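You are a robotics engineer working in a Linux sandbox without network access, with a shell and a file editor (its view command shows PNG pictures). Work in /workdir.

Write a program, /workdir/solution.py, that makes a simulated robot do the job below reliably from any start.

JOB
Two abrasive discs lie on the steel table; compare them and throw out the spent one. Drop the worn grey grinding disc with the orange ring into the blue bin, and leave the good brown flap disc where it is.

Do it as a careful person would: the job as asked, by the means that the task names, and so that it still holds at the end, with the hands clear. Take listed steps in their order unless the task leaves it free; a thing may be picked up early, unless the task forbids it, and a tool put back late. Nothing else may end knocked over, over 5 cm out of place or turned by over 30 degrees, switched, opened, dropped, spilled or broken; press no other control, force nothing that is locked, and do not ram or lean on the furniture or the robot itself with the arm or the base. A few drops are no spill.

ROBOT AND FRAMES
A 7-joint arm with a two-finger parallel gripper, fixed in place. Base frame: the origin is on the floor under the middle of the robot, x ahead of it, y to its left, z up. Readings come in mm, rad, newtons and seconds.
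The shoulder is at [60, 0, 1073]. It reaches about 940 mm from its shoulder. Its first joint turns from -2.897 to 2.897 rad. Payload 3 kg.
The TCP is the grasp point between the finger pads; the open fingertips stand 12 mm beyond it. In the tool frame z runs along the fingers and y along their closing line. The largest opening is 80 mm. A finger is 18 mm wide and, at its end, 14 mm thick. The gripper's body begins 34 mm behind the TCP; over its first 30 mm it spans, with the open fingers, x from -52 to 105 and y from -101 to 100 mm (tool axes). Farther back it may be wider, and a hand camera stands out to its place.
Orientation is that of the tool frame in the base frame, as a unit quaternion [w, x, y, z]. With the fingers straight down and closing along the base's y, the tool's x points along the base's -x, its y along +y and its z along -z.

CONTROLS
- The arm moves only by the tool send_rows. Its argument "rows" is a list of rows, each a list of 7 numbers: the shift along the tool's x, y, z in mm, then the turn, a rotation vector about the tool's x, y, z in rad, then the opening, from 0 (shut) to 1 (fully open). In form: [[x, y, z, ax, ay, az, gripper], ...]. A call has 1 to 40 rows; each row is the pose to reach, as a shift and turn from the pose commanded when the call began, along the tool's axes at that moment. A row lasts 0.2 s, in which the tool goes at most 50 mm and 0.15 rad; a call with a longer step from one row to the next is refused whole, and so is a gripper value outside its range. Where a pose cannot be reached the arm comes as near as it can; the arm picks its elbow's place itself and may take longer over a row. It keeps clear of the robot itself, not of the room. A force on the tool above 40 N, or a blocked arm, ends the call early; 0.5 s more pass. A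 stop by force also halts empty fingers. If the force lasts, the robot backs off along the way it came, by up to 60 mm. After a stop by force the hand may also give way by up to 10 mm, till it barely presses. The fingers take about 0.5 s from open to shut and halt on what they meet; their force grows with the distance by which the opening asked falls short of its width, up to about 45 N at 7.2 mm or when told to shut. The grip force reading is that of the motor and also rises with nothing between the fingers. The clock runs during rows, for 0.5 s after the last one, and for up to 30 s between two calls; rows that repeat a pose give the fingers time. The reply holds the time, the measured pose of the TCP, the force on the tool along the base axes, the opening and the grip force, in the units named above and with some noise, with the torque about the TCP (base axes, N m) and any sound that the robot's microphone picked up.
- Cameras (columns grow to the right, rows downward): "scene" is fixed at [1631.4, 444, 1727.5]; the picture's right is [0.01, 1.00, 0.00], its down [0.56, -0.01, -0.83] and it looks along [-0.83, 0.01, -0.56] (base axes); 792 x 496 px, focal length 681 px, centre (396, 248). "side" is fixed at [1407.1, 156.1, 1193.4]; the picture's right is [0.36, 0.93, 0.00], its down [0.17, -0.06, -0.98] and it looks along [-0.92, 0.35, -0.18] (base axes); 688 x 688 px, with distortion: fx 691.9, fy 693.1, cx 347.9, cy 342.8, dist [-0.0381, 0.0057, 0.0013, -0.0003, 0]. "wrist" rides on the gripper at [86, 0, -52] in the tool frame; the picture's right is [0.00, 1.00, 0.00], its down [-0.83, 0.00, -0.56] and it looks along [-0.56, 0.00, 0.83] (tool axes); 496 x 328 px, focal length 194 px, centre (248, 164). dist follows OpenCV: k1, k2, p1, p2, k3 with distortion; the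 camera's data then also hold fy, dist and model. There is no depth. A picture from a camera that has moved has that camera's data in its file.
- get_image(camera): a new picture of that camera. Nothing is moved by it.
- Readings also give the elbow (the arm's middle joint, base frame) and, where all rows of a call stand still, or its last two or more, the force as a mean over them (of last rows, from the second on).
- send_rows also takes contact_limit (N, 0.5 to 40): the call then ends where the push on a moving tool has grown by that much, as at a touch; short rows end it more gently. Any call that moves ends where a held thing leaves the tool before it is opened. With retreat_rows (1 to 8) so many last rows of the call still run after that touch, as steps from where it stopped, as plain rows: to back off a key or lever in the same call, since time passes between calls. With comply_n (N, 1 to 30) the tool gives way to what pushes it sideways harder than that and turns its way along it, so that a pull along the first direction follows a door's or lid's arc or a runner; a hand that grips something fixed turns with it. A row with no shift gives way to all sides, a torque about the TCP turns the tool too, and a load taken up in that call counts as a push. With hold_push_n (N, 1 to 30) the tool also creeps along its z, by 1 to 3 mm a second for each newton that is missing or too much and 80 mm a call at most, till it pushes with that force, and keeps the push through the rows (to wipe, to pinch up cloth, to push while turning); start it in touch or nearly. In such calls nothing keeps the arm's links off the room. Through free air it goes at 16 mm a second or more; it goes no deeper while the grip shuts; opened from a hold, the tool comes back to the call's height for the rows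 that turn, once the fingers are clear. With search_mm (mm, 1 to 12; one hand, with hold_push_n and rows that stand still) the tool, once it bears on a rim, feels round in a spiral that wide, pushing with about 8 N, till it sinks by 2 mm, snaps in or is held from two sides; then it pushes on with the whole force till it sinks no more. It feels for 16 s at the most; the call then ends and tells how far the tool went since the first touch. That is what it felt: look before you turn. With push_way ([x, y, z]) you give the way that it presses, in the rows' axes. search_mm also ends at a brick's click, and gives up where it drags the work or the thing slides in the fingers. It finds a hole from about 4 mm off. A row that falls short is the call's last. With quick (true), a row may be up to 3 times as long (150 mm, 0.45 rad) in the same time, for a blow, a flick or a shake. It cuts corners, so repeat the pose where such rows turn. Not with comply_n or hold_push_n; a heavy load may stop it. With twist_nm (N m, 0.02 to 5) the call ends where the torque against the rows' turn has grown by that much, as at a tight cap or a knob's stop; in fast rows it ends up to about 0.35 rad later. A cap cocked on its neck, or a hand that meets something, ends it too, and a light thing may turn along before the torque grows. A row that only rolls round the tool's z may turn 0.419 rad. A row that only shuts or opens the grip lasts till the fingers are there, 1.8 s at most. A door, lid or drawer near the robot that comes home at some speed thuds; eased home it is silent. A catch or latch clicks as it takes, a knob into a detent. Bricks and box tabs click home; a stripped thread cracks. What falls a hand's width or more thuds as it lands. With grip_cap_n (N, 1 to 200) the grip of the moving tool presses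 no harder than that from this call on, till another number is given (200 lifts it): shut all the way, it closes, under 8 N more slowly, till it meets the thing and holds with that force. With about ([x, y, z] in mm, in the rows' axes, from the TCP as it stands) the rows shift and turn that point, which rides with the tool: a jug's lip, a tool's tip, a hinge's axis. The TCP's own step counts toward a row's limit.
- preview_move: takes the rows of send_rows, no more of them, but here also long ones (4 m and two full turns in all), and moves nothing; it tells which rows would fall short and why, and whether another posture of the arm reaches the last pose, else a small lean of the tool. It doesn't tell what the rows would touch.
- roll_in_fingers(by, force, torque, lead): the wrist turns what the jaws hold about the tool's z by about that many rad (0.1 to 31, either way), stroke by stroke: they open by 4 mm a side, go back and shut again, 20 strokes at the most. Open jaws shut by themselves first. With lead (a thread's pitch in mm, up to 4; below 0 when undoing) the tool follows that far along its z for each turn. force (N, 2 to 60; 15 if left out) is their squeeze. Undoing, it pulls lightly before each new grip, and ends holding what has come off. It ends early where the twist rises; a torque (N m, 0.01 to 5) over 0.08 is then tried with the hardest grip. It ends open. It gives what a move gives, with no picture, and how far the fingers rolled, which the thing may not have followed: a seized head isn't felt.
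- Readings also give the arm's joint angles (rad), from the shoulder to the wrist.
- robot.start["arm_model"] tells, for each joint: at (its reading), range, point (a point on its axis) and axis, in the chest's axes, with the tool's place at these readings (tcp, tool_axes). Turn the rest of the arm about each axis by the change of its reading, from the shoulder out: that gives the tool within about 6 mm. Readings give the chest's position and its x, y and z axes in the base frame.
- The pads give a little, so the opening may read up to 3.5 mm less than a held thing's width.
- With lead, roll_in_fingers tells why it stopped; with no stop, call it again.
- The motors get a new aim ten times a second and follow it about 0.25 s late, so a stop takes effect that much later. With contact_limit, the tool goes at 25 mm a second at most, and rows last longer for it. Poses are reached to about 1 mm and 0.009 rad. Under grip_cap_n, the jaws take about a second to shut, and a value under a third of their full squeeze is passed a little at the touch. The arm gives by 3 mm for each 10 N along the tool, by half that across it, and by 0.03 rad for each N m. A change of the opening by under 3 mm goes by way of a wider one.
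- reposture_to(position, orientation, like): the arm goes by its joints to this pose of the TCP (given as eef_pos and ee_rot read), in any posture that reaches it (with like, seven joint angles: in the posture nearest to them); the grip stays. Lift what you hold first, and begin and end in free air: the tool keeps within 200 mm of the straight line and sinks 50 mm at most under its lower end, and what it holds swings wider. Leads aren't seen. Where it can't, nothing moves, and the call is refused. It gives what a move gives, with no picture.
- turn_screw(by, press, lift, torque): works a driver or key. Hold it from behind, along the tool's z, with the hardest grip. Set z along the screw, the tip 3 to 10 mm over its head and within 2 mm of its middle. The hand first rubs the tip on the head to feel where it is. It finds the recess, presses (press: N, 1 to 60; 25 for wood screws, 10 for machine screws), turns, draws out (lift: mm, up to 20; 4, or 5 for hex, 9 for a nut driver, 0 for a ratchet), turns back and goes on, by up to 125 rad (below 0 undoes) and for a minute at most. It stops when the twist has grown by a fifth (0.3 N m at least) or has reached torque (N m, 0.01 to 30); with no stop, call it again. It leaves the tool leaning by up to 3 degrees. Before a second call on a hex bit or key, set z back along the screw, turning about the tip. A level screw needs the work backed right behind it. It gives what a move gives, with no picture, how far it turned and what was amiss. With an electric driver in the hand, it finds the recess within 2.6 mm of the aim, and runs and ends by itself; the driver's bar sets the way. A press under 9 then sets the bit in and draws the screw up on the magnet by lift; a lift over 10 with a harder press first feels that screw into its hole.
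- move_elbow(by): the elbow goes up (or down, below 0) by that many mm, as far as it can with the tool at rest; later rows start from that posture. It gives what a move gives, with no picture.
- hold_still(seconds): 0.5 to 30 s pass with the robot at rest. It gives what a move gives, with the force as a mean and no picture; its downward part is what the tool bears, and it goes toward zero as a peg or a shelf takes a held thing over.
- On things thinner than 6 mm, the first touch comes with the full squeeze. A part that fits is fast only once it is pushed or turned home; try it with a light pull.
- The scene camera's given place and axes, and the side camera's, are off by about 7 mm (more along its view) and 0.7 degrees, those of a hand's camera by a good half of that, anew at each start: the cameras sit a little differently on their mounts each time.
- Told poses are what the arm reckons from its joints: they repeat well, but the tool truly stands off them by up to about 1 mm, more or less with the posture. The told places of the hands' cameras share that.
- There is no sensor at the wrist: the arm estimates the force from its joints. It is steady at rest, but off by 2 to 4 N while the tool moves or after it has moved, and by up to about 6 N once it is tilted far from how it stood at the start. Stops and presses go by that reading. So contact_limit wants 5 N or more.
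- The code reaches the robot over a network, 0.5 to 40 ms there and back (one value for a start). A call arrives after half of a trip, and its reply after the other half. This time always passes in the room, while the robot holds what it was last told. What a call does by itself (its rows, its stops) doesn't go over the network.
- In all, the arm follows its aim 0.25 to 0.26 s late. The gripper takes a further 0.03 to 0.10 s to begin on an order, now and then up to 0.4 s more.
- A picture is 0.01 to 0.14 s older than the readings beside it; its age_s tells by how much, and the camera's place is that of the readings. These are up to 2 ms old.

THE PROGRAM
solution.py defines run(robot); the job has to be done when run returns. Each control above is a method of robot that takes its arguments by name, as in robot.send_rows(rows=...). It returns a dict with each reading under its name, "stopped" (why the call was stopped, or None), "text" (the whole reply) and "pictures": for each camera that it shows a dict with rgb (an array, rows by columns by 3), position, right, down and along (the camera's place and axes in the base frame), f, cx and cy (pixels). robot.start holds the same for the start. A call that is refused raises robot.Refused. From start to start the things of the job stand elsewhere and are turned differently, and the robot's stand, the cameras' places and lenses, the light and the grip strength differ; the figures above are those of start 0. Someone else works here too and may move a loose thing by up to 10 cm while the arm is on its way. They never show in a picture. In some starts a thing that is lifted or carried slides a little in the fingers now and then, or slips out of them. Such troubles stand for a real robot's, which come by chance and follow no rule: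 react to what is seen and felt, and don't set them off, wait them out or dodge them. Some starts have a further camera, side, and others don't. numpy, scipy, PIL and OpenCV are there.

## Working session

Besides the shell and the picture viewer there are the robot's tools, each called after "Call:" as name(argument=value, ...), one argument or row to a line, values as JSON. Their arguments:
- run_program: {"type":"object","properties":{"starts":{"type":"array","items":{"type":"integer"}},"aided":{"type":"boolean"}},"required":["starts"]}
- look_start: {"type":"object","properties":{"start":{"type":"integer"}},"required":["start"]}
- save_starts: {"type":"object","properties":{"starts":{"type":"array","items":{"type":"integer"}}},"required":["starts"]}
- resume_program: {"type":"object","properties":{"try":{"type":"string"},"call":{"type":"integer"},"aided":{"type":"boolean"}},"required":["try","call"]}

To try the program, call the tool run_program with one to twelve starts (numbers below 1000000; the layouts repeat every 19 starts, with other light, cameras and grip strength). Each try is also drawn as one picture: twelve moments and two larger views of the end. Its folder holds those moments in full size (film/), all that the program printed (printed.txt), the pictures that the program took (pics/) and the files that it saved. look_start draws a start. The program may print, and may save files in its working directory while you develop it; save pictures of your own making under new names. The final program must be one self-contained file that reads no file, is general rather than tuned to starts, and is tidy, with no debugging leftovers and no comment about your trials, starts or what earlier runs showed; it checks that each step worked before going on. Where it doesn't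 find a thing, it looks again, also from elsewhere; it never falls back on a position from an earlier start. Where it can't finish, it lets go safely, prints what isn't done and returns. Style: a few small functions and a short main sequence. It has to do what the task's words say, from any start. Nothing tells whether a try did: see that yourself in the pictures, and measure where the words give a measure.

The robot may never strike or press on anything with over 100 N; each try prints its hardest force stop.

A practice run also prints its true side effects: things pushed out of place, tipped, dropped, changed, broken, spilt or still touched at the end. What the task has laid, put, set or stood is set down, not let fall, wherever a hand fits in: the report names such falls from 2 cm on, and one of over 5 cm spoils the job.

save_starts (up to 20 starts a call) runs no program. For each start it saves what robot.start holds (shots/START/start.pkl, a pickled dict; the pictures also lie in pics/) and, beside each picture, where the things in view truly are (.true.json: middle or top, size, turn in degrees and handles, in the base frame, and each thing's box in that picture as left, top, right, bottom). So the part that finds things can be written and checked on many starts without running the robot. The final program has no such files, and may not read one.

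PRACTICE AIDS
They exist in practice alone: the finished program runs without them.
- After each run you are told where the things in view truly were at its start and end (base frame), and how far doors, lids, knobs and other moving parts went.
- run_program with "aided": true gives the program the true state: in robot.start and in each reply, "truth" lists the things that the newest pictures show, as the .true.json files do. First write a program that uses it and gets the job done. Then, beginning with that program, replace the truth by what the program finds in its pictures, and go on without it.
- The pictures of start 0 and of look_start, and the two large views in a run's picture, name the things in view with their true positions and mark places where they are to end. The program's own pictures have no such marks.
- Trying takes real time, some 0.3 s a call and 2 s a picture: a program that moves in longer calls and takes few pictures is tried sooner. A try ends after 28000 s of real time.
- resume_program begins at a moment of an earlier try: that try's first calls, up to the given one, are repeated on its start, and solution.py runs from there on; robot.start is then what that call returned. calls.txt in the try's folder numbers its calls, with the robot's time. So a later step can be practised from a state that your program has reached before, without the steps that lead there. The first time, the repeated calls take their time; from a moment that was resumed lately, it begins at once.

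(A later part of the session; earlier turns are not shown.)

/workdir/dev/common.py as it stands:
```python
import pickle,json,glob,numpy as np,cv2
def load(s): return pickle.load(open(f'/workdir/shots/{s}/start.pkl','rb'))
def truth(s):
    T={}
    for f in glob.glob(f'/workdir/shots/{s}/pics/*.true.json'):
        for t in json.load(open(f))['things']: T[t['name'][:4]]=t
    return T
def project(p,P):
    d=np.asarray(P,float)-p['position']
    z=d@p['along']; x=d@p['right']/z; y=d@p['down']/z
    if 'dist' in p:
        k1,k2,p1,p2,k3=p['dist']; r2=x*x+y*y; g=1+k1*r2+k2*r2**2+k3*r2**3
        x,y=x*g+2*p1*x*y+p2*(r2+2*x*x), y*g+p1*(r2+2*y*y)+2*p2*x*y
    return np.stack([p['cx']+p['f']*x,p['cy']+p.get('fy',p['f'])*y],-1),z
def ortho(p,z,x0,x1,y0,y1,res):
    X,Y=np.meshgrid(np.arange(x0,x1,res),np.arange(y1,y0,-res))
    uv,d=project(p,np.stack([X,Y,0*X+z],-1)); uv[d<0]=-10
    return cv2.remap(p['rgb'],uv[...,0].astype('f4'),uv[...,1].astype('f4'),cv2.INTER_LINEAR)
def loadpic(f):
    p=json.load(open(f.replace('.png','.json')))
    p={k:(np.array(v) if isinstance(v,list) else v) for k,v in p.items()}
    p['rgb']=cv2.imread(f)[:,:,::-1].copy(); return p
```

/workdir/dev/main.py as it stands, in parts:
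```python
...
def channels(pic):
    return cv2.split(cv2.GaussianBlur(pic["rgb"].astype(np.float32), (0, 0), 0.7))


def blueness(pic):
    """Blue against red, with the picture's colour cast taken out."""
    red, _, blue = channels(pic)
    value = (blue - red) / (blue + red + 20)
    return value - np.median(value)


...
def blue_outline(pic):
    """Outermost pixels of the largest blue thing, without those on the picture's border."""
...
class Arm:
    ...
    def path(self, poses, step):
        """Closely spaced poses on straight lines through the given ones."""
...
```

```bash
cd /workdir; grep -v best_circle runs/015_start303/log.txt | cut -c1-190 | sed -n '1,12p;34,80p'; ls runs/015_start303/pics; cat dev/mont.py
```

```text
1 reposture_to g<reposture<look_at<overview t 2.0 p [337.5, 392.0, 1129.5] F [-1.2, 0.2, 3.4] w 79.9 q [0.94, -0.24, 0.01, 2.18, 0.0, 1.2, 0.0] 
2 get_image {'camera': 'wrist'} g<picture<look_at<overview []
       find_bin 0.1s None
3 reposture_to g<reposture<look_at<overview t 6.0 p [491.0, 210.8, 1129.8] F [0.2, 0.5, 0.1] w 79.9 q [0.42, -0.24, 0.03, 2.19, 0.01, 1.2, -0.01] 
4 get_image {'camera': 'wrist'} g<picture<look_at<overview []
       find_bin 0.1s None
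5 reposture_to g<reposture<look_at<overview t 9.3 p [116.7, 477.0, 1130.0] F [-1.4, 0.0, 1.7] w 79.9 q [1.39, -0.24, 0.06, 2.18, 0.02, 1.2, -0.02] 
6 get_image {'camera': 'wrist'} g<picture<look_at<overview []
       find_bin 0.1s Bin(centre=([616.4, 505. , 800. ]), angle=(2.5373772997882367))
7 reposture_to g<reposture<look_at<overview t 11.5 p [267.3, 433.1, 1130.0] F [0.7, 0.4, 0.9] w 79.9 q [1.09, -0.24, 0.03, 2.19, 0.01, 1.2, 0.0] 
8 get_image {'camera': 'wrist'} g<picture<look_at<overview []
       find_edge 0.4s Edge(inward=([0.7, 0.7, 0. ]), along=([-0.7,  0.7,  0. ]), point=([330.6, 612.3, 800. ]), extent=([-226.8,  226.8]))
20 send_rows g<follow<move<hover t 36.3 p [347.7, 622.3, 999.9] F [-1.0, 1.0, 1.4] w 79.9 q [0.92, 0.5, 0.27, 1.57, -0.16, 1.1, -1.12] 
21 get_image {'camera': 'wrist'} g<picture<check_camera<g []
       check_camera 0.0s (([347.1, 625.1, 807. ]), Edge(inward=([0.7, 0.7, 0. ]), along=([-0.7,  0.7,  0. ]), point=([328.7, 606.8, 800. ]), extent=([-229.2,  229.2])))
22 send_rows g<follow<move<pinch t 38.1 p [265.8, 543.5, 1000.0] F [-1.6, 1.4, 1.6] w 79.9 q [0.89, 0.19, 0.33, 2.03, -0.09, 0.94, -1.08] 
23 reposture_to g<reposture<pinch<pick_up t 42.2 p [266.1, 544.0, 914.6] F [-2.9, 1.7, 1.3] w 79.9 q [1.55, 0.38, -0.15, 2.44, -2.48, 1.28, 1.41] 
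24 get_image {'camera': 'wrist'} g<picture<pinch<pick_up []
25 send_rows g<follow<move<pinch t 44.0 p [282.2, 561.1, 804.4] F [-2.4, 0.4, 4.2] w 43.9 q [1.52, 0.73, -0.13, 2.24, -2.49, 1.37, 1.54] 
26 send_rows g<follow<feel<take_rim t 47.1 p [315.5, 593.3, 805.2] F [-2.5, 0.3, 1.9] w 43.9 q [1.47, 0.78, -0.15, 2.11, -2.54, 1.29, 1.52] 
27 send_rows g<set_grip<take_rim<pinch t 48.5 p [315.4, 593.4, 805.4] F [-2.4, 0.2, 1.8] w 9.4 q [1.47, 0.78, -0.15, 2.11, -2.54, 1.29, 1.51] 
28 send_rows g<follow<move<swing_upright t 49.9 p [315.6, 593.5, 827.0] F [-2.7, 0.5, -1.8] w 9.4 q [1.47, 0.71, -0.15, 2.14, -2.55, 1.27, 1.5] 
29 send_rows g<follow<move<swing_upright t 55.2 p [402.5, 680.9, 1061.5] F [-1.7, 1.3, -0.9] w 9.4 q [0.83, 0.78, 0.48, 1.01, -0.35, 1.37, -1.1] 
30 send_rows g<follow<move<hover t 58.0 p [616.9, 506.0, 1061.6] F [0.3, 2.4, -0.3] w 9.4 q [0.5, 0.77, 0.43, 1.0, -0.3, 1.43, -1.49] 
31 send_rows g<follow<move<hover t 61.9 p [605.9, 488.7, 1071.9] F [-0.6, 0.8, -1.3] w 9.4 q [0.58, 0.64, 0.24, 1.16, -0.15, 1.36, -0.17] 
32 get_image {'camera': 'wrist'} g<picture<view_bin<drop_into_bin []
       find_bin 0.1s None
33 get_image {'camera': 'scene'} g<picture<view_bin<drop_into_bin []
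       find_bin 0.1s Bin(centre=([604. , 519.4, 800. ]), angle=(-0.584800216918874))
34 send_rows g<follow<move<hover t 63.3 p [592.7, 502.3, 1071.8] F [1.6, 1.1, -1.4] w 9.4 q [0.59, 0.63, 0.24, 1.17, -0.14, 1.36, -0.15] 
35 get_image {'camera': 'wrist'} g<picture<view_bin<drop_into_bin []
       find_bin 0.1s None
36 get_image {'camera': 'scene'} g<picture<view_bin<drop_into_bin []
       find_bin 0.1s Bin(centre=([604.3, 519.2, 800. ]), angle=(-0.5839570788217704))
37 send_rows g<follow<move<hover t 64.7 p [593.4, 503.1, 1071.4] F [-0.4, 0.9, -1.4] w 9.4 q [0.59, 0.64, 0.25, 1.16, -0.15, 1.36, -0.17] 
38 get_image {'camera': 'wrist'} g<picture<view_bin<drop_into_bin []
       find_bin 0.1s None
39 get_image {'camera': 'scene'} g<picture<view_bin<drop_into_bin []
       find_bin 0.1s Bin(centre=([604.3, 519.2, 800. ]), angle=(-0.5840192459528796))
40 send_rows g<follow<move<hover t 66.1 p [592.9, 502.3, 1071.7] F [-1.3, 0.8, -0.6] w 9.4 q [0.59, 0.64, 0.25, 1.16, -0.15, 1.36, -0.16] 
41 get_image {'camera': 'wrist'} g<picture<view_bin<drop_into_bin []
       find_bin 0.1s None
42 get_image {'camera': 'scene'} g<picture<view_bin<drop_into_bin []
       find_bin 0.1s Bin(centre=([604.3, 519.2, 800. ]), angle=(2.557502145616972))
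43 send_rows g<follow<withdraw<throw_out t 73.1 p [467.0, 627.7, 1060.7] F [1.1, 0.8, -0.7] w 9.4 q [0.71, 0.74, 0.47, 1.08, -0.31, 1.38, -1.22] 
44 send_rows g<follow<withdraw<throw_out t 79.7 p [315.7, 594.5, 805.7] F [-3.3, 0.6, 1.1] w 9.4 q [1.52, 0.78, -0.2, 2.1, -2.52, 1.28, 1.53] 
45 send_rows g<set_grip<release<withdraw t 81.2 p [315.8, 594.7, 805.8] F [-2.9, 0.8, 2.0] w 79.9 q [1.52, 0.78, -0.2, 2.1, -2.52, 1.28, 1.53] 
46 send_rows g<follow<release<withdraw t 83.8 p [279.7, 559.0, 805.3] F [-0.9, 0.6, 0.5] w 79.9 q [1.56, 0.73, -0.16, 2.25, -2.47, 1.37, 1.55] 
47 send_rows g<follow<release<withdraw t 87.1 p [280.0, 557.6, 1061.3] F [-1.3, 1.0, -1.4] w 79.9 q [1.53, 0.03, -0.21, 2.42, -2.47, 0.99, 1.17] 
48 reposture_to g<reposture<look_at<overview t 91.2 p [236.2, 446.5, 1130.4] F [1.6, -0.1, 1.3] w 79.9 q [1.14, -0.24, 0.05, 2.18, 0.01, 1.2, -0.01] 
49 get_image {'camera': 'wrist'} g<picture<look_at<overview []
50 send_rows g<follow<move<hover t 94.8 p [605.2, 488.2, 1071.0] F [-0.4, 0.8, 0.1] w 79.9 q [0.8, 0.62, -0.1, 1.18, 0.07, 1.35, -0.27] 
51 get_image {'camera': 'wrist'} g<picture<view_bin<throw_out []
       find_bin 0.1s None
52 get_image {'camera': 'scene'} g<picture<view_bin<throw_out []
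       find_bin 0.1s Bin(centre=([603.6, 519.6, 800. ]), angle=(-0.5853730434771258))
53 send_rows g<follow<move<hover t 96.3 p [592.2, 503.6, 1071.7] F [-0.7, 0.4, -0.7] w 79.9 q [0.82, 0.63, -0.1, 1.15, 0.06, 1.36, -0.25] 
54 get_image {'camera': 'wrist'} g<picture<view_bin<throw_out []
       find_bin 0.1s None
000_scene.json
000_scene.png
000_side.json
000_side.png
000_wrist.json
000_wrist.png
002_wrist.json
002_wrist.png
005_wrist.json
005_wrist.png
007_wrist.json
007_wrist.png
010_wrist.json
010_wrist.png
012_wrist.json
012_wrist.png
018_wrist.json
018_wrist.png
024_wrist.json
024_wrist.png
027_wrist.json
027_wrist.png
031_wrist.json
031_wrist.png
042_wrist.json
042_wrist.png
043_scene.json
043_scene.png
045_wrist.json
045_wrist.png
046_scene.json
046_scene.png
048_wrist.json
048_wrist.png
049_scene.json
049_scene.png
051_wrist.json
051_wrist.png
052_scene.json
052_scene.png
062_wrist.json
062_wrist.png
065_wrist.json
065_wrist.png
066_scene.json
066_scene.png
068_wrist.json
068_wrist.png
069_scene.json
069_scene.png
071_wrist.json
071_wrist.png
072_scene.json
072_scene.png
074_wrist.json
074_wrist.png
075_scene.json
075_scene.png
import sys,glob,cv2,numpy as np,os
def mont(files,out,cols=4,w=496,h=328):
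    ims=[]
    for f in files:
        im=cv2.imread(f); s=min(w/im.shape[1],h/im.shape[0]); im=cv2.resize(im,None,fx=s,fy=s,interpolation=cv2.INTER_AREA if s<1 else cv2.INTER_CUBIC)
        c=np.zeros((h,w,3),'u1'); c[:im.shape[0],:im.shape[1]]=im[:h,:w]
        cv2.putText(c,'/'.join(f.split('/')[-3::2]),(5,18),0,0.55,(0,255,0),2); ims.append(c)
    while len(ims)%cols: ims.append(ims[0]*0)
    cv2.imwrite(out,np.vstack([np.hstack(ims[i:i+cols]) for i in range(0,len(ims),cols)]))
if __name__=='__main__':
    mont(sys.argv[2:],'/tmp/m.png',int(sys.argv[1]))
```

```bash
cd /workdir; python3 - <<'E'
import sys,cv2,numpy as np
sys.path.insert(0,'dev')
import main as M
out=[]
for n in ('002','012','042','062'):
    im=cv2.imread(f'runs/015_start303/pics/{n}_wrist.png');pic={'rgb':im[:,:,::-1].copy()}
    b=M.blueness(pic)
    v=np.zeros_like(im);v[b>0.13]=(120,60,0);v[b>0.3]=(255,180,0)
    for p in M.blue_outline(pic).astype(int): v[p[1],p[0]]=(0,0,255)
    out.append(np.vstack([im,v]))
    r,g,bl=M.channels(pic);print(n,np.median((bl-r)/(bl+r+20)))
cv2.imwrite('/tmp/m.png',np.hstack(out))
E
cat dev/data.py
```

```text
002 -0.017319154
012 0.0086205695
042 0.011541953
062 -0.021095239
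import glob,re,ast,numpy as np,sys
sys.path.insert(0,'/workdir/dev')
from common import loadpic
def items(pattern):
    for d in sorted(glob.glob('/workdir/runs/'+pattern)):
        pics=[p for p in sorted(glob.glob(d+'/pics/*.png')) if '/000_' not in p]
        k=-1;T={};held=False;phase='pre'
        try: L=open(d+'/log.txt').read().split('\n')
        except Exception: continue
        for l in L:
            if 'set_grip<pinch' in l or 'set_grip<pick' in l: phase='held'
            if 'set_grip<release' in l: phase='released'
            if 'left the tool' in l or 'FORCED' in l: phase='slipped'
            if ' get_image ' in l:
                k+=1
                tr=ast.literal_eval(l[l.index('['):]); vis=set()
                for t in tr:
                    if t[0]!='plyw': T[t[0]]=(np.array(t[1]),t[2],t[3]); vis.add(t[0])
                yield dict(path=pics[k],T=dict(T),vis=vis,phase=phase,who=l.split()[4],run=d.split('/')[-1])
```

View /tmp/m.png

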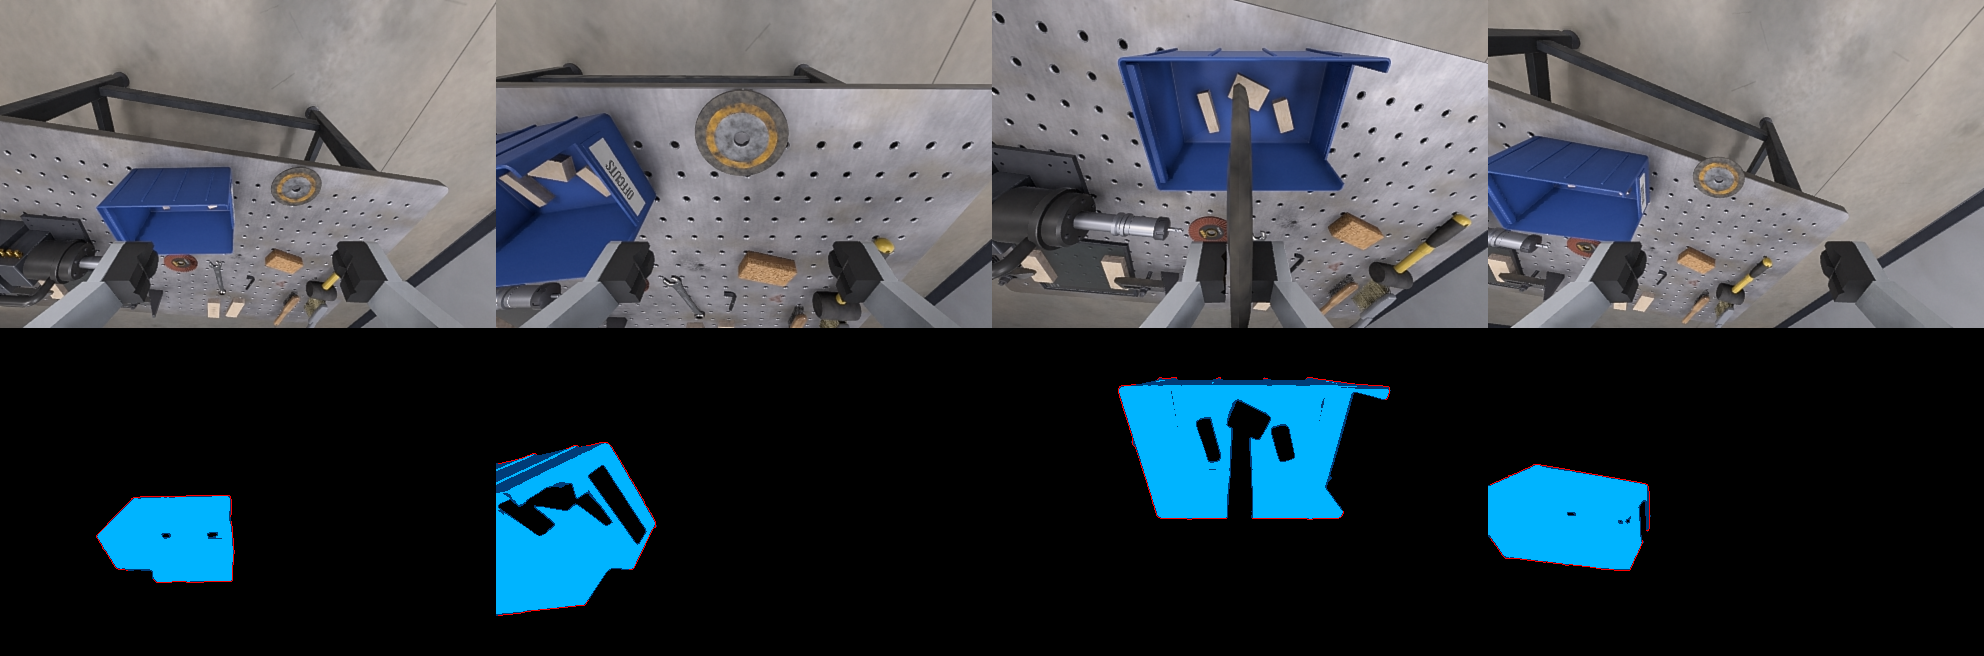

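```bash
cd /workdir; cat runs/015_start303/pics/042_wrist.json; echo; cat dev/common.py | head -40; python3 - <<'E'
import glob,json,collections
c=collections.Counter()
for f in glob.glob('/workdir/runs/*/pics/000_*.json')+glob.glob('/workdir/shots/*/pics/*_*.json'):
    if 'true' in f: continue
    j=json.load(open(f)); c[(f.split('_')[-1],j.get('model'),'dist' in j)]+=1
print(c)
E
```

```text
{"position": [556.6, 417.8, 1123.5], "right": [-0.8264, 0.563, -0.0051], "down": [0.4628, 0.6845, 0.5633], "along": [0.3206, 0.4632, -0.8262], "f": 193.8, "cx": 248.0, "cy": 164.0, "age_s": 0.081}
import pickle,json,glob,numpy as np,cv2
def load(s): return pickle.load(open(f'/workdir/shots/{s}/start.pkl','rb'))
def truth(s):
    T={}
    for f in glob.glob(f'/workdir/shots/{s}/pics/*.true.json'):
        for t in json.load(open(f))['things']: T[t['name'][:4]]=t
    return T
def project(p,P):
    d=np.asarray(P,float)-p['position']
    z=d@p['along']; x=d@p['right']/z; y=d@p['down']/z
    if 'dist' in p:
        k1,k2,p1,p2,k3=p['dist']; r2=x*x+y*y; g=1+k1*r2+k2*r2**2+k3*r2**3
        x,y=x*g+2*p1*x*y+p2*(r2+2*x*x), y*g+p1*(r2+2*y*y)+2*p2*x*y
    return np.stack([p['cx']+p['f']*x,p['cy']+p.get('fy',p['f'])*y],-1),z
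def ortho(p,z,x0,x1,y0,y1,res):
    X,Y=np.meshgrid(np.arange(x0,x1,res),np.arange(y1,y0,-res))
    uv,d=project(p,np.stack([X,Y,0*X+z],-1)); uv[d<0]=-10
    return cv2.remap(p['rgb'],uv[...,0].astype('f4'),uv[...,1].astype('f4'),cv2.INTER_LINEAR)
def loadpic(f):
    p=json.load(open(f.replace('.png','.json')))
    p={k:(np.array(v) if isinstance(v,list) else v) for k,v in p.items()}
    p['rgb']=cv2.imread(f)[:,:,::-1].copy(); return p
Counter({('wrist.json', None, False): 100, ('scene.json', None, False): 100, ('side.json', 'radial', True): 100})
```

```bash
cd /workdir; cat dev/main.py
```

```text
"""Throw the worn grinding disc (grey, with an orange ring) into the blue bin.

The disc is wider than the gripper opens. It is therefore slid under the fingertips until it
overhangs the table's edge, pinched from the side, swung upright and let go low inside the bin.
Lengths are in mm and angles in rad, in the base frame.
"""
from collections import namedtuple
from itertools import chain

import cv2
import numpy as np
from numpy.linalg import norm
from scipy.optimize import least_squares
from scipy.spatial import ConvexHull
from scipy.spatial.distance import cdist
from scipy.spatial.transform import Rotation

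UP = np.array([0.0, 0.0, 1.0])
SHOULDER = np.array([60.0, 0.0, 1073.0])
WRIST_REACH, WRIST_BACK, WRIST_OFFSET = 700.0, 207.0, 88.0
FINGERTIP = 12.0
HAND = np.array([[x, y, -34.0] for x in np.linspace(-52, 105, 9) for y in np.linspace(-101, 101, 9)])

TABLE_Z = 800.0
DISC_R, DISC_H, RING_R, RING_H = 61.5, 9.5, 41.5, 7.0
BIN_RIM, BIN_FOOT, BIN_H = np.array([232.0, 147.0]), np.array([222.0, 136.0]), 125.0
OFFCUTS_H = 22.0

INSET = 25.0  # how far inside the table's edge the disc's middle lies for the pinch
GRIP = 45.0  # from the TCP to the middle of the pinched disc
CARRY_Z = TABLE_Z + BIN_H + GRIP + DISC_R + 30

Bin = namedtuple("Bin", "centre angle")
Edge = namedtuple("Edge", "inward along point extent")


class Setback(Exception):
    """A step did not work out."""


# ---------------------------------------------------------------- geometry

def unit(angle):
    return np.stack([np.cos(angle), np.sin(angle), np.zeros_like(angle)], -1)


def azimuth(vector):
    return np.arctan2(vector[1], vector[0])


def outward(point):
    return unit(azimuth(point - SHOULDER))


def radius(point):
    return norm((point - SHOULDER)[:2])


def shortfall(value, wanted):
    return max(wanted - value, 0)


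def away(way, point):
    """The way or its opposite, whichever leads away from the robot at point."""
    return way * np.copysign(1, way @ outward(point))


def drawn_in(point, share=1.0):
    """The point, brought nearer where it is too far out for upright fingers."""
    return point - share * shortfall(770, radius(point)) * outward(point)


def at_height(point, z):
    return np.array([point[0], point[1], z])


def grid(centre, span, step):
    axis = np.arange(-span, span + step, step)
    x, y = np.meshgrid(axis, axis)
    return centre + np.stack([x, y, 0 * x], -1)


def tool_frame(z, x):
    """Tool axes with the fingers along z and the hand camera on the side of x."""
    z = z / norm(z)
    y = np.cross(z, x) / norm(np.cross(z, x))
    return np.column_stack([np.cross(y, z), y, z])


def in_reach(pos, z):
    z = z / norm(z)
    wrist = pos - WRIST_BACK * z - WRIST_OFFSET * tool_frame(z, outward(pos))[:, 0]
    return norm(wrist - SHOULDER) < WRIST_REACH


def hand_down(pos, heading):
    """Fingers down, camera looking along heading, leaning outward as far as the reach demands."""
    leans = (slope * outward(pos) - UP for slope in np.arange(0, 0.8, 0.04))
    z = next((z for z in leans if in_reach(pos, z)), 0.8 * outward(pos) - UP)
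    return tool_frame(z, -heading)


def spin(pos, heading):
    """About where the last joint stands with the fingers down and the camera looking along heading."""
    return (azimuth(pos - SHOULDER) - azimuth(heading) + 3.9) % (2 * np.pi) - 3.9


def bin_distance(box, points):
    """Level distance of points from the bin's rim, negative inside."""
    axes = unit(np.array([box.angle, box.angle + np.pi / 2]))
    beyond = abs((points - box.centre) @ axes.T) - BIN_RIM / 2
    return norm(np.maximum(beyond, 0), axis=-1) + np.minimum(beyond.max(-1), 0)


# ---------------------------------------------------------------- vision

def project(pic, points):
    offset = points - pic["position"]
    depth = np.maximum(offset @ pic["along"], 1.0)
    x, y = offset @ pic["right"] / depth, offset @ pic["down"] / depth
    k1, k2, p1, p2, k3 = pic.get("dist", np.zeros(5))
    r2 = np.minimum(x * x + y * y, 3)
    gain = 1 + r2 * (k1 + r2 * (k2 + r2 * k3))
    u = x * gain + 2 * p1 * x * y + p2 * (r2 + 2 * x * x)
    v = y * gain + 2 * p2 * x * y + p1 * (r2 + 2 * y * y)
    return np.stack([pic["cx"] + pic["f"] * u, pic["cy"] + pic.get("fy", pic["f"]) * v], -1)


def sample(pic, image, points):
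    """Values of image where a 2-D array of points shows in pic; NaN out of view."""
    pixels = np.clip(project(pic, points), -9, 9999).astype(np.float32)
    return cv2.remap(image, pixels, None, cv2.INTER_LINEAR, borderValue=np.nan)


def channels(pic):
    return cv2.split(cv2.GaussianBlur(pic["rgb"].astype(np.float32), (0, 0), 0.7))


def blueness(pic):
    """Blue against red, with the picture's colour cast taken out."""
    red, _, blue = channels(pic)
    value = (blue - red) / (blue + red + 20)
    return value - np.median(value)


def orangeness(pic):
    red, green, blue = channels(pic)
    return (green - blue) / (red + green + blue + 20)


def dark_grey(pic):
    """Darkness of all that is neither red nor blue; it shows the worn disc, but no flaps and no bin."""
    red, green, blue = channels(pic)
    light = red + green + blue + 20
    tint = (red - 2 * green + blue) / light
    return np.clip(np.log(np.percentile(light, 85) / light), 0, 1) * (tint < np.median(tint) + 0.05)


def circle_contrast(pic, image, centres, normal, on, off):
    """By how much image is higher at the radii `on` round each centre than at the radii `off`."""
    def values(radii, spoke):
        return [sample(pic, image, centres + r * spoke) for r in radii]

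    spokes = unit(np.arange(24) * np.pi / 12) @ tool_frame(normal, np.ones(3)).T
    contrast = [np.min(values(on, spoke), 0) - np.max(values(off, spoke), 0) for spoke in spokes]
    return np.sort(np.tanh(np.nan_to_num(contrast) / 0.3), axis=0)[6:16].mean(0)


def best_circle(pics, feature, near, span, normal, on, off):
    """Middle of the circle within span of near that stands out best in the pictures, and its contrast."""
    images = [feature(pic) for pic in pics]
    for span, step in ((span, 4.0), (8, 1.0)):
        centres = grid(near, span, step)
        score = np.mean([circle_contrast(pic, image, centres, normal, on, off) for pic, image in zip(pics, images)], 0)
        near = centres.reshape(-1, 3)[score.argmax()]
    return centres[score >= score.max() - 0.1 * abs(score.max())].mean(0), score.max()


def find_ring(pic, near, span):
    """Middle of the disc that lies with its orange ring up within span of near, or None."""
    centre, contrast = best_circle([pic], orangeness, at_height(near, TABLE_Z + RING_H), span, UP,
                                   on=[RING_R], off=[RING_R - 10, RING_R + 10])
    return centre if contrast > 0.07 else None


def best_rim(pics, near, span, normal):
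    height = TABLE_Z + (DISC_H / 2 if normal[2] else DISC_R)
    return best_circle(pics, dark_grey, at_height(near, height), span, normal,
                       on=[DISC_R - 13, DISC_R - 6], off=[DISC_R + 7])


def find_disc(pic, near, span):
    """Middle of the worn disc within span of near, or None; upside down it has to lie close by."""
    centre = find_ring(pic, near, span)
    if centre is None:
        centre, contrast = best_rim([pic], near, min(span, 50), UP)
        if contrast < 0.35:
            return None
    return centre


def find_fallen(pics, near):
    """Middle and normal of the disc where it lies or stands on its rim near a point, or None."""
    above_fingers = [{**pic, "rgb": pic["rgb"][:int(1.3 * pic["cy"])]} for pic in pics]
    fits = [(*best_rim(above_fingers, near, 240, normal), normal) for normal in [UP, *unit(np.arange(18) * np.pi / 18)]]
    centre, contrast, normal = max(fits, key=lambda fit: fit[1])
    return (centre, normal) if contrast > 0.4 else None


def disc_in_bin(pic, box):
    points = grid(box.centre + OFFCUTS_H * UP, 120, 2.0)
    dark = (sample(pic, dark_grey(pic), points) > 0.4) & (bin_distance(box, points) < -12)
    return dark.sum() * 2.0 ** 2 > 1800


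def find_edge(pic, disc):
    """The table's edge before the disc: the innermost long step from dark to light."""
    light = np.where(blueness(pic) > 0.13, np.nan, np.log(sum(channels(pic)) + 20))
    origin = at_height(disc, TABLE_Z)
    depths, sides = np.arange(-380.0, 40.0), np.arange(-240.0, 241.0, 8)

    def steps(angle):
        points = origin + depths[:, None, None] * unit(angle) + sides[:, None] * unit(angle + np.pi / 2)
        band = np.where(np.hypot(depths[:, None], sides) < DISC_R + 5, np.nan, sample(pic, light, points))
        step = band[4:] - band[:-4]
        return np.nan_to_num(step), np.maximum(np.isfinite(step).sum(1), len(sides) / 2)

    def strength(step, seen):
        return np.clip(step, -0.1, 0.6).sum(1) / seen

    angles = azimuth(disc - SHOULDER) + np.radians(np.arange(-60, 60, 0.4))
    angle = max(angles, key=lambda a: strength(*steps(a)).max())
    step, seen = steps(angle)
    lines = np.nonzero((step > 0.12).sum(1) > 0.55 * seen)[0]
    if not len(lines):
        raise Setback("the table's edge is not in sight")
    line = max(lines[lines > lines[-1] - 7], key=lambda i: step[i].sum())
    ends = np.percentile(sides[step[line] > 0.12], [3, 97])
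    return Edge(unit(angle), unit(angle + np.pi / 2), origin + depths[line + 2] * unit(angle), ends)


def beyond_hull(points, corners):
    sides = ConvexHull(corners).equations
    return (points @ sides[:, :2].T + sides[:, 2]).max(1)


def blue_outline(pic):
    """Outermost pixels of the largest blue thing, without those on the picture's border."""
    blue = blueness(pic)
    core = cv2.morphologyEx(np.uint8(blue > 0.3), cv2.MORPH_OPEN, np.ones((3, 3))) > 0
    if core.sum() < 300:
        return np.empty((0, 2))
    groups = cv2.connectedComponents(cv2.dilate(np.uint8(core), np.ones((25, 25))))[1]
    core &= groups == np.bincount(groups[core]).argmax()
    parts = cv2.connectedComponents(cv2.morphologyEx(np.uint8(blue > 0.13), cv2.MORPH_OPEN, np.ones((3, 3))))[1]
    mask = np.uint8(np.isin(parts, parts[core]))
    outline = np.vstack(cv2.findContours(mask, cv2.RETR_EXTERNAL, cv2.CHAIN_APPROX_NONE)[0])[:, 0]
    inside = ((outline > 1) & (outline < np.array(mask.shape[::-1]) - 2)).all(1)
    return outline[inside & (beyond_hull(outline, outline) > -2)]


def find_bin(pic):
    """Place and direction of the bin, by fitting its shape to the blue outline, or None."""
    outline = blue_outline(pic)
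    if len(outline) < 60:
        return None
    u, v = ((outline.min(0) + outline.max(0)) / 2 - (pic["cx"], pic["cy"])) / pic["f"]
    ray = pic["along"] + u * pic["right"] + v * pic["down"]
    if ray[2] > -0.1:
        return None
    depth = (TABLE_Z + BIN_H / 2 - pic["position"][2]) / ray[2]
    guess = at_height(pic["position"] + depth * ray, TABLE_Z)
    signs = np.array([[1, 1], [1, -1], [-1, -1], [-1, 1]]) / 2

    def misfit(p):
        axes = unit(np.array([p[2], p[2] + np.pi / 2]))
        corners = np.vstack([signs * BIN_RIM @ axes + BIN_H * UP, signs * BIN_FOOT @ axes])
        return beyond_hull(outline, project(pic, guess + at_height(p, 0) + corners)) * depth / pic["f"]

    fits = (least_squares(misfit, [0, 0, angle], loss="soft_l1", f_scale=1.5, x_scale=[1, 1, 0.01],
                          bounds=([-150, -150, -9], [150, 150, 9])) for angle in np.arange(6) * np.pi / 6)
    fit = min(fits, key=lambda f: f.cost)
    pinned_down = np.linalg.svd(fit.jac * [1, 1, 0.01], compute_uv=False)[-1] > 1
    if np.median(abs(fit.fun)) > 3.5 or not pinned_down:
        return None
    return Bin(guess + at_height(fit.x, 0), fit.x[2])


def find_clutter(pic, disc, edge):
    """Points of the table near the disc that hold something brown or yellow, like the flap disc."""
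    points = grid(at_height(disc, TABLE_Z + 5), 330, 6.0)
    warm = np.nan_to_num(sample(pic, blueness(pic), points)) < -0.2
    warm = cv2.morphologyEx(np.uint8(warm), cv2.MORPH_OPEN, np.ones((2, 2))) > 0
    return points[warm & ((points - edge.point) @ edge.inward > 10) & (norm(points - disc, axis=-1) > DISC_R)]


# ---------------------------------------------------------------- the arm

class Arm:
    """Keeps the latest readings and turns poses in the base frame into calls."""

    def __init__(self, robot):
        self.robot = robot
        self.opening = 1.0
        self.camera_shift = np.zeros(3)
        self.trail = []  # the poses passed since the fingers last shut or opened
        self.read(robot.start)

    def read(self, reply):
        self.pos = np.array(reply["eef_pos"])
        self.rot = Rotation.from_quat(np.roll(reply["ee_rot"], -1)).as_matrix()
        self.width = reply["grip_width"]
        return reply["stopped"]

    def holds_disc(self):
        return self.opening == 0 and 3 < self.width < 2 * DISC_H

    def picture(self, camera="wrist"):
        pic = dict(self.robot.get_image(camera=camera)["pictures"][camera])
        if camera == "wrist":
            pic["position"] = pic["position"] + self.rot @ self.camera_shift
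        return pic

    def path(self, poses, step):
        """Closely spaced poses on straight lines through the given ones."""
        path = [(self.pos, self.rot)]
        for to_pos, to_rot in poses:
            pos, rot = path[-1]
            turn = Rotation.from_matrix(to_rot @ rot.T).as_rotvec()
            count = int(max(norm(to_pos - pos) / step, norm(turn) / 0.09)) + 1
            path += [(pos + f * (to_pos - pos), Rotation.from_rotvec(f * turn).as_matrix() @ rot)
                     for f in np.arange(1, count + 1) / count]
        return path[1:] + path[-1:]

    def follow(self, poses, step, **options):
        """Go through the poses; return why the arm stopped short, or None."""
        path, held = self.path(poses, step), self.holds_disc()
        for first in range(0, len(path), 30):
            part = path[first:first + 30]
            rows = [[*self.rot.T @ (pos - self.pos), *Rotation.from_matrix(self.rot.T @ rot).as_rotvec(), self.opening]
                    for pos, rot in part]
            stopped = self.read(self.robot.send_rows(rows=np.array(rows).tolist(), **options))
            self.trail += part[:np.argmin([norm(pos - self.pos) for pos, _ in part]) + 1]
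            if held and not self.holds_disc():
                return "the disc slipped out of the fingers"
            if stopped or norm(self.pos - part[-1][0]) > 10:
                return stopped or "a move fell short"
        return None

    def move(self, *poses, step=28, **options):
        stopped = self.follow(poses, step, **options)
        if stopped:
            raise Setback(stopped)

    def feel(self, pos):
        """Go slowly toward pos, but no farther than a light touch; return why the arm stopped, or None."""
        return self.follow([(pos, self.rot)], 4, contact_limit=6)

    def hover(self, pos, heading):
        """Go to pos with the fingers down, turning the way round that the last joint allows."""
        middle = (self.pos + pos) / 2
        halfway = (spin(self.pos, -self.rot[:, 0]) + spin(pos, heading)) / 2
        self.move((middle, hand_down(middle, unit(azimuth(middle - SHOULDER) - halfway))),
                  (pos, hand_down(pos, heading)))

    def reposture(self, pos, rot, like):
        orientation = np.roll(Rotation.from_matrix(rot).as_quat(), 1)
        stopped = self.read(self.robot.reposture_to(
            position=pos.tolist(), orientation=orientation.tolist(), like=np.array(like).tolist()))
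        if stopped or norm(self.pos - pos) > 10:
            raise Setback("the arm did not reach its new posture")

        self.opening = opening
        self.read(self.robot.send_rows(rows=[[0, 0, 0, 0, 0, 0, opening]] * 3))
        self.trail = [(self.pos, self.rot)]


# ---------------------------------------------------------------- looking around

def look_at(arm, point, turn=0.0):
    """A picture of the table round a point, from high up on the robot's side, in the ordinary posture."""
    heading = unit(azimuth(point - SHOULDER) + turn)
    pos = at_height(point - 130 * heading, TABLE_Z + 330)
    arm.reposture(pos, hand_down(pos, heading), [azimuth(pos - SHOULDER), 0, 0, 1.9, 0, 1.3, spin(pos, heading)])
    return arm.picture()


def overview(arm, direction):
    return look_at(arm, SHOULDER + 610 * unit(direction))


def survey(arm):
    """Look around until the orange ring and the bin have both been seen; return disc and bin."""
    ahead = azimuth(arm.pos - SHOULDER)
    around = (overview(arm, ahead + turn) for turn in (0, -0.5, 0.5, -1, 1))
    fixed = (arm.picture(camera) for camera in arm.robot.start["pictures"] if camera != "wrist")
    disc = box = None
    for pic in chain(around, fixed):
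        disc = find_ring(pic, SHOULDER, 1100) if disc is None else disc
        box = box or find_bin(pic)
        if box and disc is not None:
            return disc, box
    raise Setback("the worn disc is not in sight" if box else "the bin is not in sight")


def find_again(arm, near):
    """Middle and normal of the disc after it has got away near a point."""
    near = near + shortfall(radius(near), 650) * outward(near)
    aside = 300 * np.cross(UP, outward(near))
    for point in (near, near + aside, near - aside):
        found = find_fallen([look_at(arm, point, turn) for turn in (0.7, 0, -0.7)], point)
        if found:
            return found
    return survey(arm)[0], UP


def view_bin(arm, box):
    """Look into the bin from above, again if it is not where it was; return the picture and the bin."""
    for _ in range(4):
        across = away(unit(box.angle + np.pi / 2), box.centre)
        arm.hover(drawn_in(at_height(box.centre - 20 * across, CARRY_Z + 10)), across)
        pic = arm.picture()
        seen = find_bin(pic)
        if seen and norm(seen.centre - box.centre) < 40:
            return pic, seen
        box = seen or find_bin(arm.picture("scene")) or box._replace(centre=box.centre - 80 * across)
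    raise Setback("the bin is not in sight")


# ---------------------------------------------------------------- sliding the disc to the edge

def pinch_side(point, edge):
    """+1 where the point lies to the left of the arm's shortest way to the edge, else -1."""
    return np.copysign(1, (point - SHOULDER) @ edge.along)


def spot_cost(spot, edge, box):
    """How awkward it is to pinch and lift a disc that overhangs the edge at this spot."""
    side, aside = pinch_side(spot, edge), abs((spot - SHOULDER) @ edge.along)
    swept = [spot + a * edge.inward + b * side * edge.along for a in range(-120, 161, 20) for b in range(-105, 66, 17)]
    return (4 * shortfall(bin_distance(box, np.array(swept)).min(), 35) + 3 * shortfall(770, radius(spot))
            + 0.4 * shortfall(aside, 160) + 3 * shortfall(aside, 110))


def densify(route):
    return np.vstack([np.linspace(a, b, 12) for a, b in zip(route, route[1:])])


def plan_route(disc, edge, box, clutter):
    """A way for the disc's middle to a good spot at the edge, clear of the bin and the other things."""
    def cost(route):
        points = densify(route)
        gaps = np.minimum(bin_distance(box, points), cdist(points, clutter).min(1, initial=999)) - DISC_R
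        crowding = shortfall(gaps.min(), min(gaps[0], 20)) + np.maximum(40 - gaps, 0).mean() / 10
        return 0.15 * norm(np.diff(route, axis=0), axis=1).sum() + 10 * crowding + spot_cost(route[-1], edge, box)

    foot = at_height(edge.point + INSET * edge.inward, disc[2])
    shifts = [s for s in range(-200, 201, 10) if s == 0 or edge.extent[0] + 50 < s < edge.extent[1] - 50]
    return min((np.array([disc, disc + early * s * edge.along, foot + s * edge.along])
                for s in shifts for early in (0, 1)), key=cost)


def plan_press(route, edge, box, clutter):
    """Where on the disc to press, and with which heading: clear of the bin and of what the disc may lie on."""
    def cost(press):
        offset, heading = press
        pos = at_height(route[0] + offset, TABLE_Z + DISC_H + FINGERTIP)
        rot = hand_down(pos, heading)
        if not -3.35 < spin(pos, heading) < 1.75:
            return np.inf
        hand = HAND @ rot.T
        gap = bin_distance(box, densify(route)[:, None] + offset + hand).min()
        return (10 * shortfall(gap, 25) + 10 * shortfall(pos[2] + hand[:, 2].min(), TABLE_Z + 35)
                + 6 * shortfall(norm(touching - pos, axis=1).min(initial=999), 115)
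                + 500 * (not in_reach(pos, rot[:, 2])) + 100 * norm(rot[:2, 2])
                + 1.5 * norm(offset) + 10 * norm(heading - edge.inward))

    touching = clutter[norm(clutter - route[0], axis=1) < DISC_R + 12]
    ways = unit(azimuth(edge.inward) + np.arange(24) * np.pi / 12)
    offsets = [np.zeros(3)] + [length * way for length in (20, 36, 52) for way in ways[::2]]
    return min(((offset, heading) for offset in offsets for heading in ways), key=cost)


def drag(arm, route, edge, offset, heading):
    """Press the fingertips on the disc and draw it along the route, never pressing beyond the edge.

    Returns where the disc should now lie.
    """
    track = route + offset
    track += np.outer(np.maximum(INSET - (track - edge.point) @ edge.inward, 0), edge.inward)
    press = at_height(track[0], TABLE_Z + DISC_H + FINGERTIP)
    arm.opening = 0.1
    arm.hover(drawn_in(press, 0.3) + 130 * UP, heading)
    arm.move((press + 95 * UP, hand_down(press + 30 * UP, heading)))
    on_disc = arm.feel(press - 6 * UP) and arm.pos[2] < press[2] + 12
    ring = find_ring(arm.picture(), route[0], 70)
    if on_disc and (ring is None or norm(ring - route[0]) < 15):
        arm.move(*[(at_height(point, arm.pos[2]), arm.rot) for point in track[1:]], step=7,
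                 hold_push_n=10, push_way=(-arm.rot[2]).tolist())
    disc = arm.pos - offset
    arm.move((arm.pos + 15 * UP, arm.rot), step=8)
    arm.opening = 1.0
    arm.move((drawn_in(arm.pos, 0.3) + 115 * UP, arm.rot))
    return disc


def slide_to_edge(arm, disc, box):
    """Slide the disc until it overhangs the table's edge at a good spot; return disc and edge."""
    pic = overview(arm, azimuth(disc - SHOULDER))
    edge, box = find_edge(pic, disc), find_bin(pic) or box
    for _ in range(6):
        arm.hover(drawn_in(edge.point + INSET * edge.inward + 200 * UP), edge.inward)
        pic = arm.picture()
        disc = find_disc(pic, disc, 160)
        if disc is None:
            raise Setback("the worn disc is no longer in sight")
        before, edge, box = edge, find_edge(pic, disc), find_bin(pic) or box
        if abs((edge.point - before.point) @ edge.inward) > 20:
            raise Setback("two views disagree about the table's edge")
        clutter = find_clutter(pic, disc, edge)
        route = plan_route(disc, edge, box, clutter)
        miss = route[-1] - disc
        if abs(miss @ edge.inward) < 6 and abs(miss @ edge.along) < 35:
            return check_camera(arm, pic, disc, edge)
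        disc = drag(arm, route, edge, *plan_press(route, edge, box, clutter))
        edge = edge._replace(point=edge.point + ((disc - edge.point) @ edge.along) * edge.along)
    raise Setback("the disc would not slide to the edge")


def check_camera(arm, pic, disc, edge):
    """See the disc again after a quarter turn, and put the difference down to the camera's mount."""
    def effect(pic, rot):
        ray = disc - pic["position"]
        return rot - np.outer(ray / ray[2], rot[2])

    first = effect(pic, arm.rot)
    arm.hover(arm.pos, pinch_side(disc, edge) * edge.along)
    pic = arm.picture()
    again = find_disc(pic, disc, 30)
    if again is None or norm(again - disc) > 22:
        raise Setback("the disc has moved")
    shift = np.linalg.pinv((first - effect(pic, arm.rot))[:2]) @ (again - disc)[:2]
    arm.camera_shift += shift
    return disc + first @ shift, edge._replace(point=edge.point + first @ shift)


# ---------------------------------------------------------------- picking up and dropping

def take_rim(arm, grasp):
    arm.feel(grasp)
    if norm(arm.pos - grasp) > 8:
        raise Setback("the fingers met something on their way to the rim")
    arm.set_grip(0)
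    if not arm.holds_disc():
        raise Setback("the fingers missed the disc")


def pinch(arm, disc, edge):
    """Take the overhanging rim with one finger above and one below."""
    inward, side = edge.inward, pinch_side(disc, edge)
    level = tool_frame(inward, -side * edge.along)
    depth = max(GRIP, (disc - edge.point) @ inward + FINGERTIP + 5)
    grasp = at_height(disc - depth * inward, TABLE_Z + DISC_H / 2)
    ready = grasp - 70 * inward + 110 * UP
    arm.move((at_height(ready, arm.pos[2]), arm.rot))
    arm.reposture(ready, level, [azimuth(grasp - SHOULDER) + 0.4 * side, 0.6, -0.2 * side, 2.2, -2.4 * side, 1.3, 1.4 * side])
    seen = find_ring(arm.picture(), disc, 140)
    if seen is not None and norm(seen - disc) > 25:
        raise Setback("the disc has moved")
    arm.opening = 0.55
    arm.move((grasp - 45 * inward + 40 * UP, level), (grasp - 45 * inward, level))
    take_rim(arm, grasp)


def swing_upright(arm, edge):
    """Lift the disc and tip it till it hangs under the hand, bringing it in over the table.

    The fingers veer aside on the way, so that they never come into line with the forearm.
    """
    def stage(inward, up, tip, veer):
        way = unit(azimuth(edge.inward) - side * veer)
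        return start + inward * edge.inward + up * UP, tool_frame(way - np.tan(tip) * UP, side * np.cross(way, UP))

    start, side = arm.pos, pinch_side(arm.pos, edge)
    end = at_height(start + 124 * edge.inward, CARRY_Z)
    arm.move(stage(0, 22, 0, 0), step=8)
    arm.move(stage(25, 45, 0.17, 0.1), stage(70, 100, 0.52, 0.35), stage(102, 150, 0.95, 0.5),
             (end, hand_down(end, side * edge.along)), step=20)


def pick_standing(arm, disc, normal):
    """Lift a disc that stands on its rim by its top."""
    heading = away(np.cross(normal, UP), disc)
    rot = hand_down(disc + 100 * UP, heading)
    grasp = disc - GRIP * rot[:, 2]
    top = at_height(grasp, CARRY_Z)
    arm.opening = 0.55
    arm.hover(top, heading)
    arm.move((grasp + 50 * UP, rot))
    take_rim(arm, grasp)
    arm.move((top, hand_down(top, heading)), step=20)


def pick_up(arm, disc, normal, box):
    """End with the disc hanging upright under the hand, higher than the bin."""
    if normal[2]:
        disc, edge = slide_to_edge(arm, disc, box)
        pinch(arm, disc, edge)
        swing_upright(arm, edge)
    else:
        pick_standing(arm, disc, normal)


def drop_pose(box):
    """Pose over the bin with the disc across it, its lower edge over the middle, leaning so that it will settle."""
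    out = outward(box.centre)
    length, across = (away(way, box.centre) for way in unit(np.array([box.angle, box.angle + np.pi / 2])))
    for slope in np.arange(0, 1, 0.04):
        rot = tool_frame(max(slope * length @ out, 0.27) * length + slope * (across @ out) * across - UP, -across)
        z = rot[:, 2]
        pos = at_height(box.centre + (12 - DISC_R * z @ length) * length - GRIP * z, CARRY_Z)
        if in_reach(pos, z):
            break
    return pos, rot


def lowest_height(pos, rot, box):
    """TCP height at which the disc is on the bin's floor, or the hand just above the rim."""
    hand = HAND @ rot.T
    over_bin = hand[bin_distance(box, pos + hand) < 20]
    hanging = -GRIP * rot[2, 2] + DISC_R * norm(rot[:2, 1])
    return TABLE_Z + max(hanging + 4, BIN_H + 4 - over_bin[:, 2].min())


def release(arm):
    """Open the fingers, draw them slowly off the disc and lift the hand."""
    arm.set_grip(1.0)
    arm.follow([(arm.pos - 50 * arm.rot[:, 2], arm.rot)], 6)
    arm.follow([(at_height(arm.pos, max(arm.pos[2], CARRY_Z)), arm.rot)], 20)


def drop_into_bin(arm, box):
    """Carry the disc to the bin, lower it inside and let it go."""
    arm.hover(drawn_in(at_height(box.centre, CARRY_Z)), -arm.rot[:, 0])
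    for _ in range(4):
        _, box = view_bin(arm, box)
        pos, rot = drop_pose(box)
        arm.move((pos, rot))
        seen = find_bin(arm.picture())
        if seen and norm(seen.centre - box.centre) > 25:
            box = seen
            continue
        low = lowest_height(pos, rot, box)
        arm.feel(at_height(pos, low))
        if arm.pos[2] < low + 35 or not arm.holds_disc():
            return release(arm)
        arm.move((pos, rot))
    raise Setback("the disc would not go down into the bin")


def withdraw(arm):
    """Put a held disc back where it was taken, let go and bring the arm into its ordinary posture."""
    if arm.holds_disc():
        arm.follow(arm.trail[::-1], 30)
    release(arm)
    overview(arm, azimuth(arm.pos - SHOULDER))


def throw_out(arm):
    disc, box = survey(arm)
    normal = UP
    for _ in range(10):
        try:
            pick_up(arm, disc, normal, box)
            drop_into_bin(arm, box)
            last = arm.pos
        except (Setback, arm.robot.Refused) as setback:
            print(f"Looking again: {setback}.")
            last = arm.pos
            withdraw(arm)
        pic, box = view_bin(arm, box)
        if disc_in_bin(pic, box):
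            return
        disc, normal = find_again(arm, last)
    raise Setback("the worn disc kept getting away")


def run(robot):
    try:
        throw_out(Arm(robot))
        print("The worn disc is in the bin.")
    except (Setback, robot.Refused) as setback:
        print(f"Not done, the worn disc was not seen in the bin: {setback}.")
```

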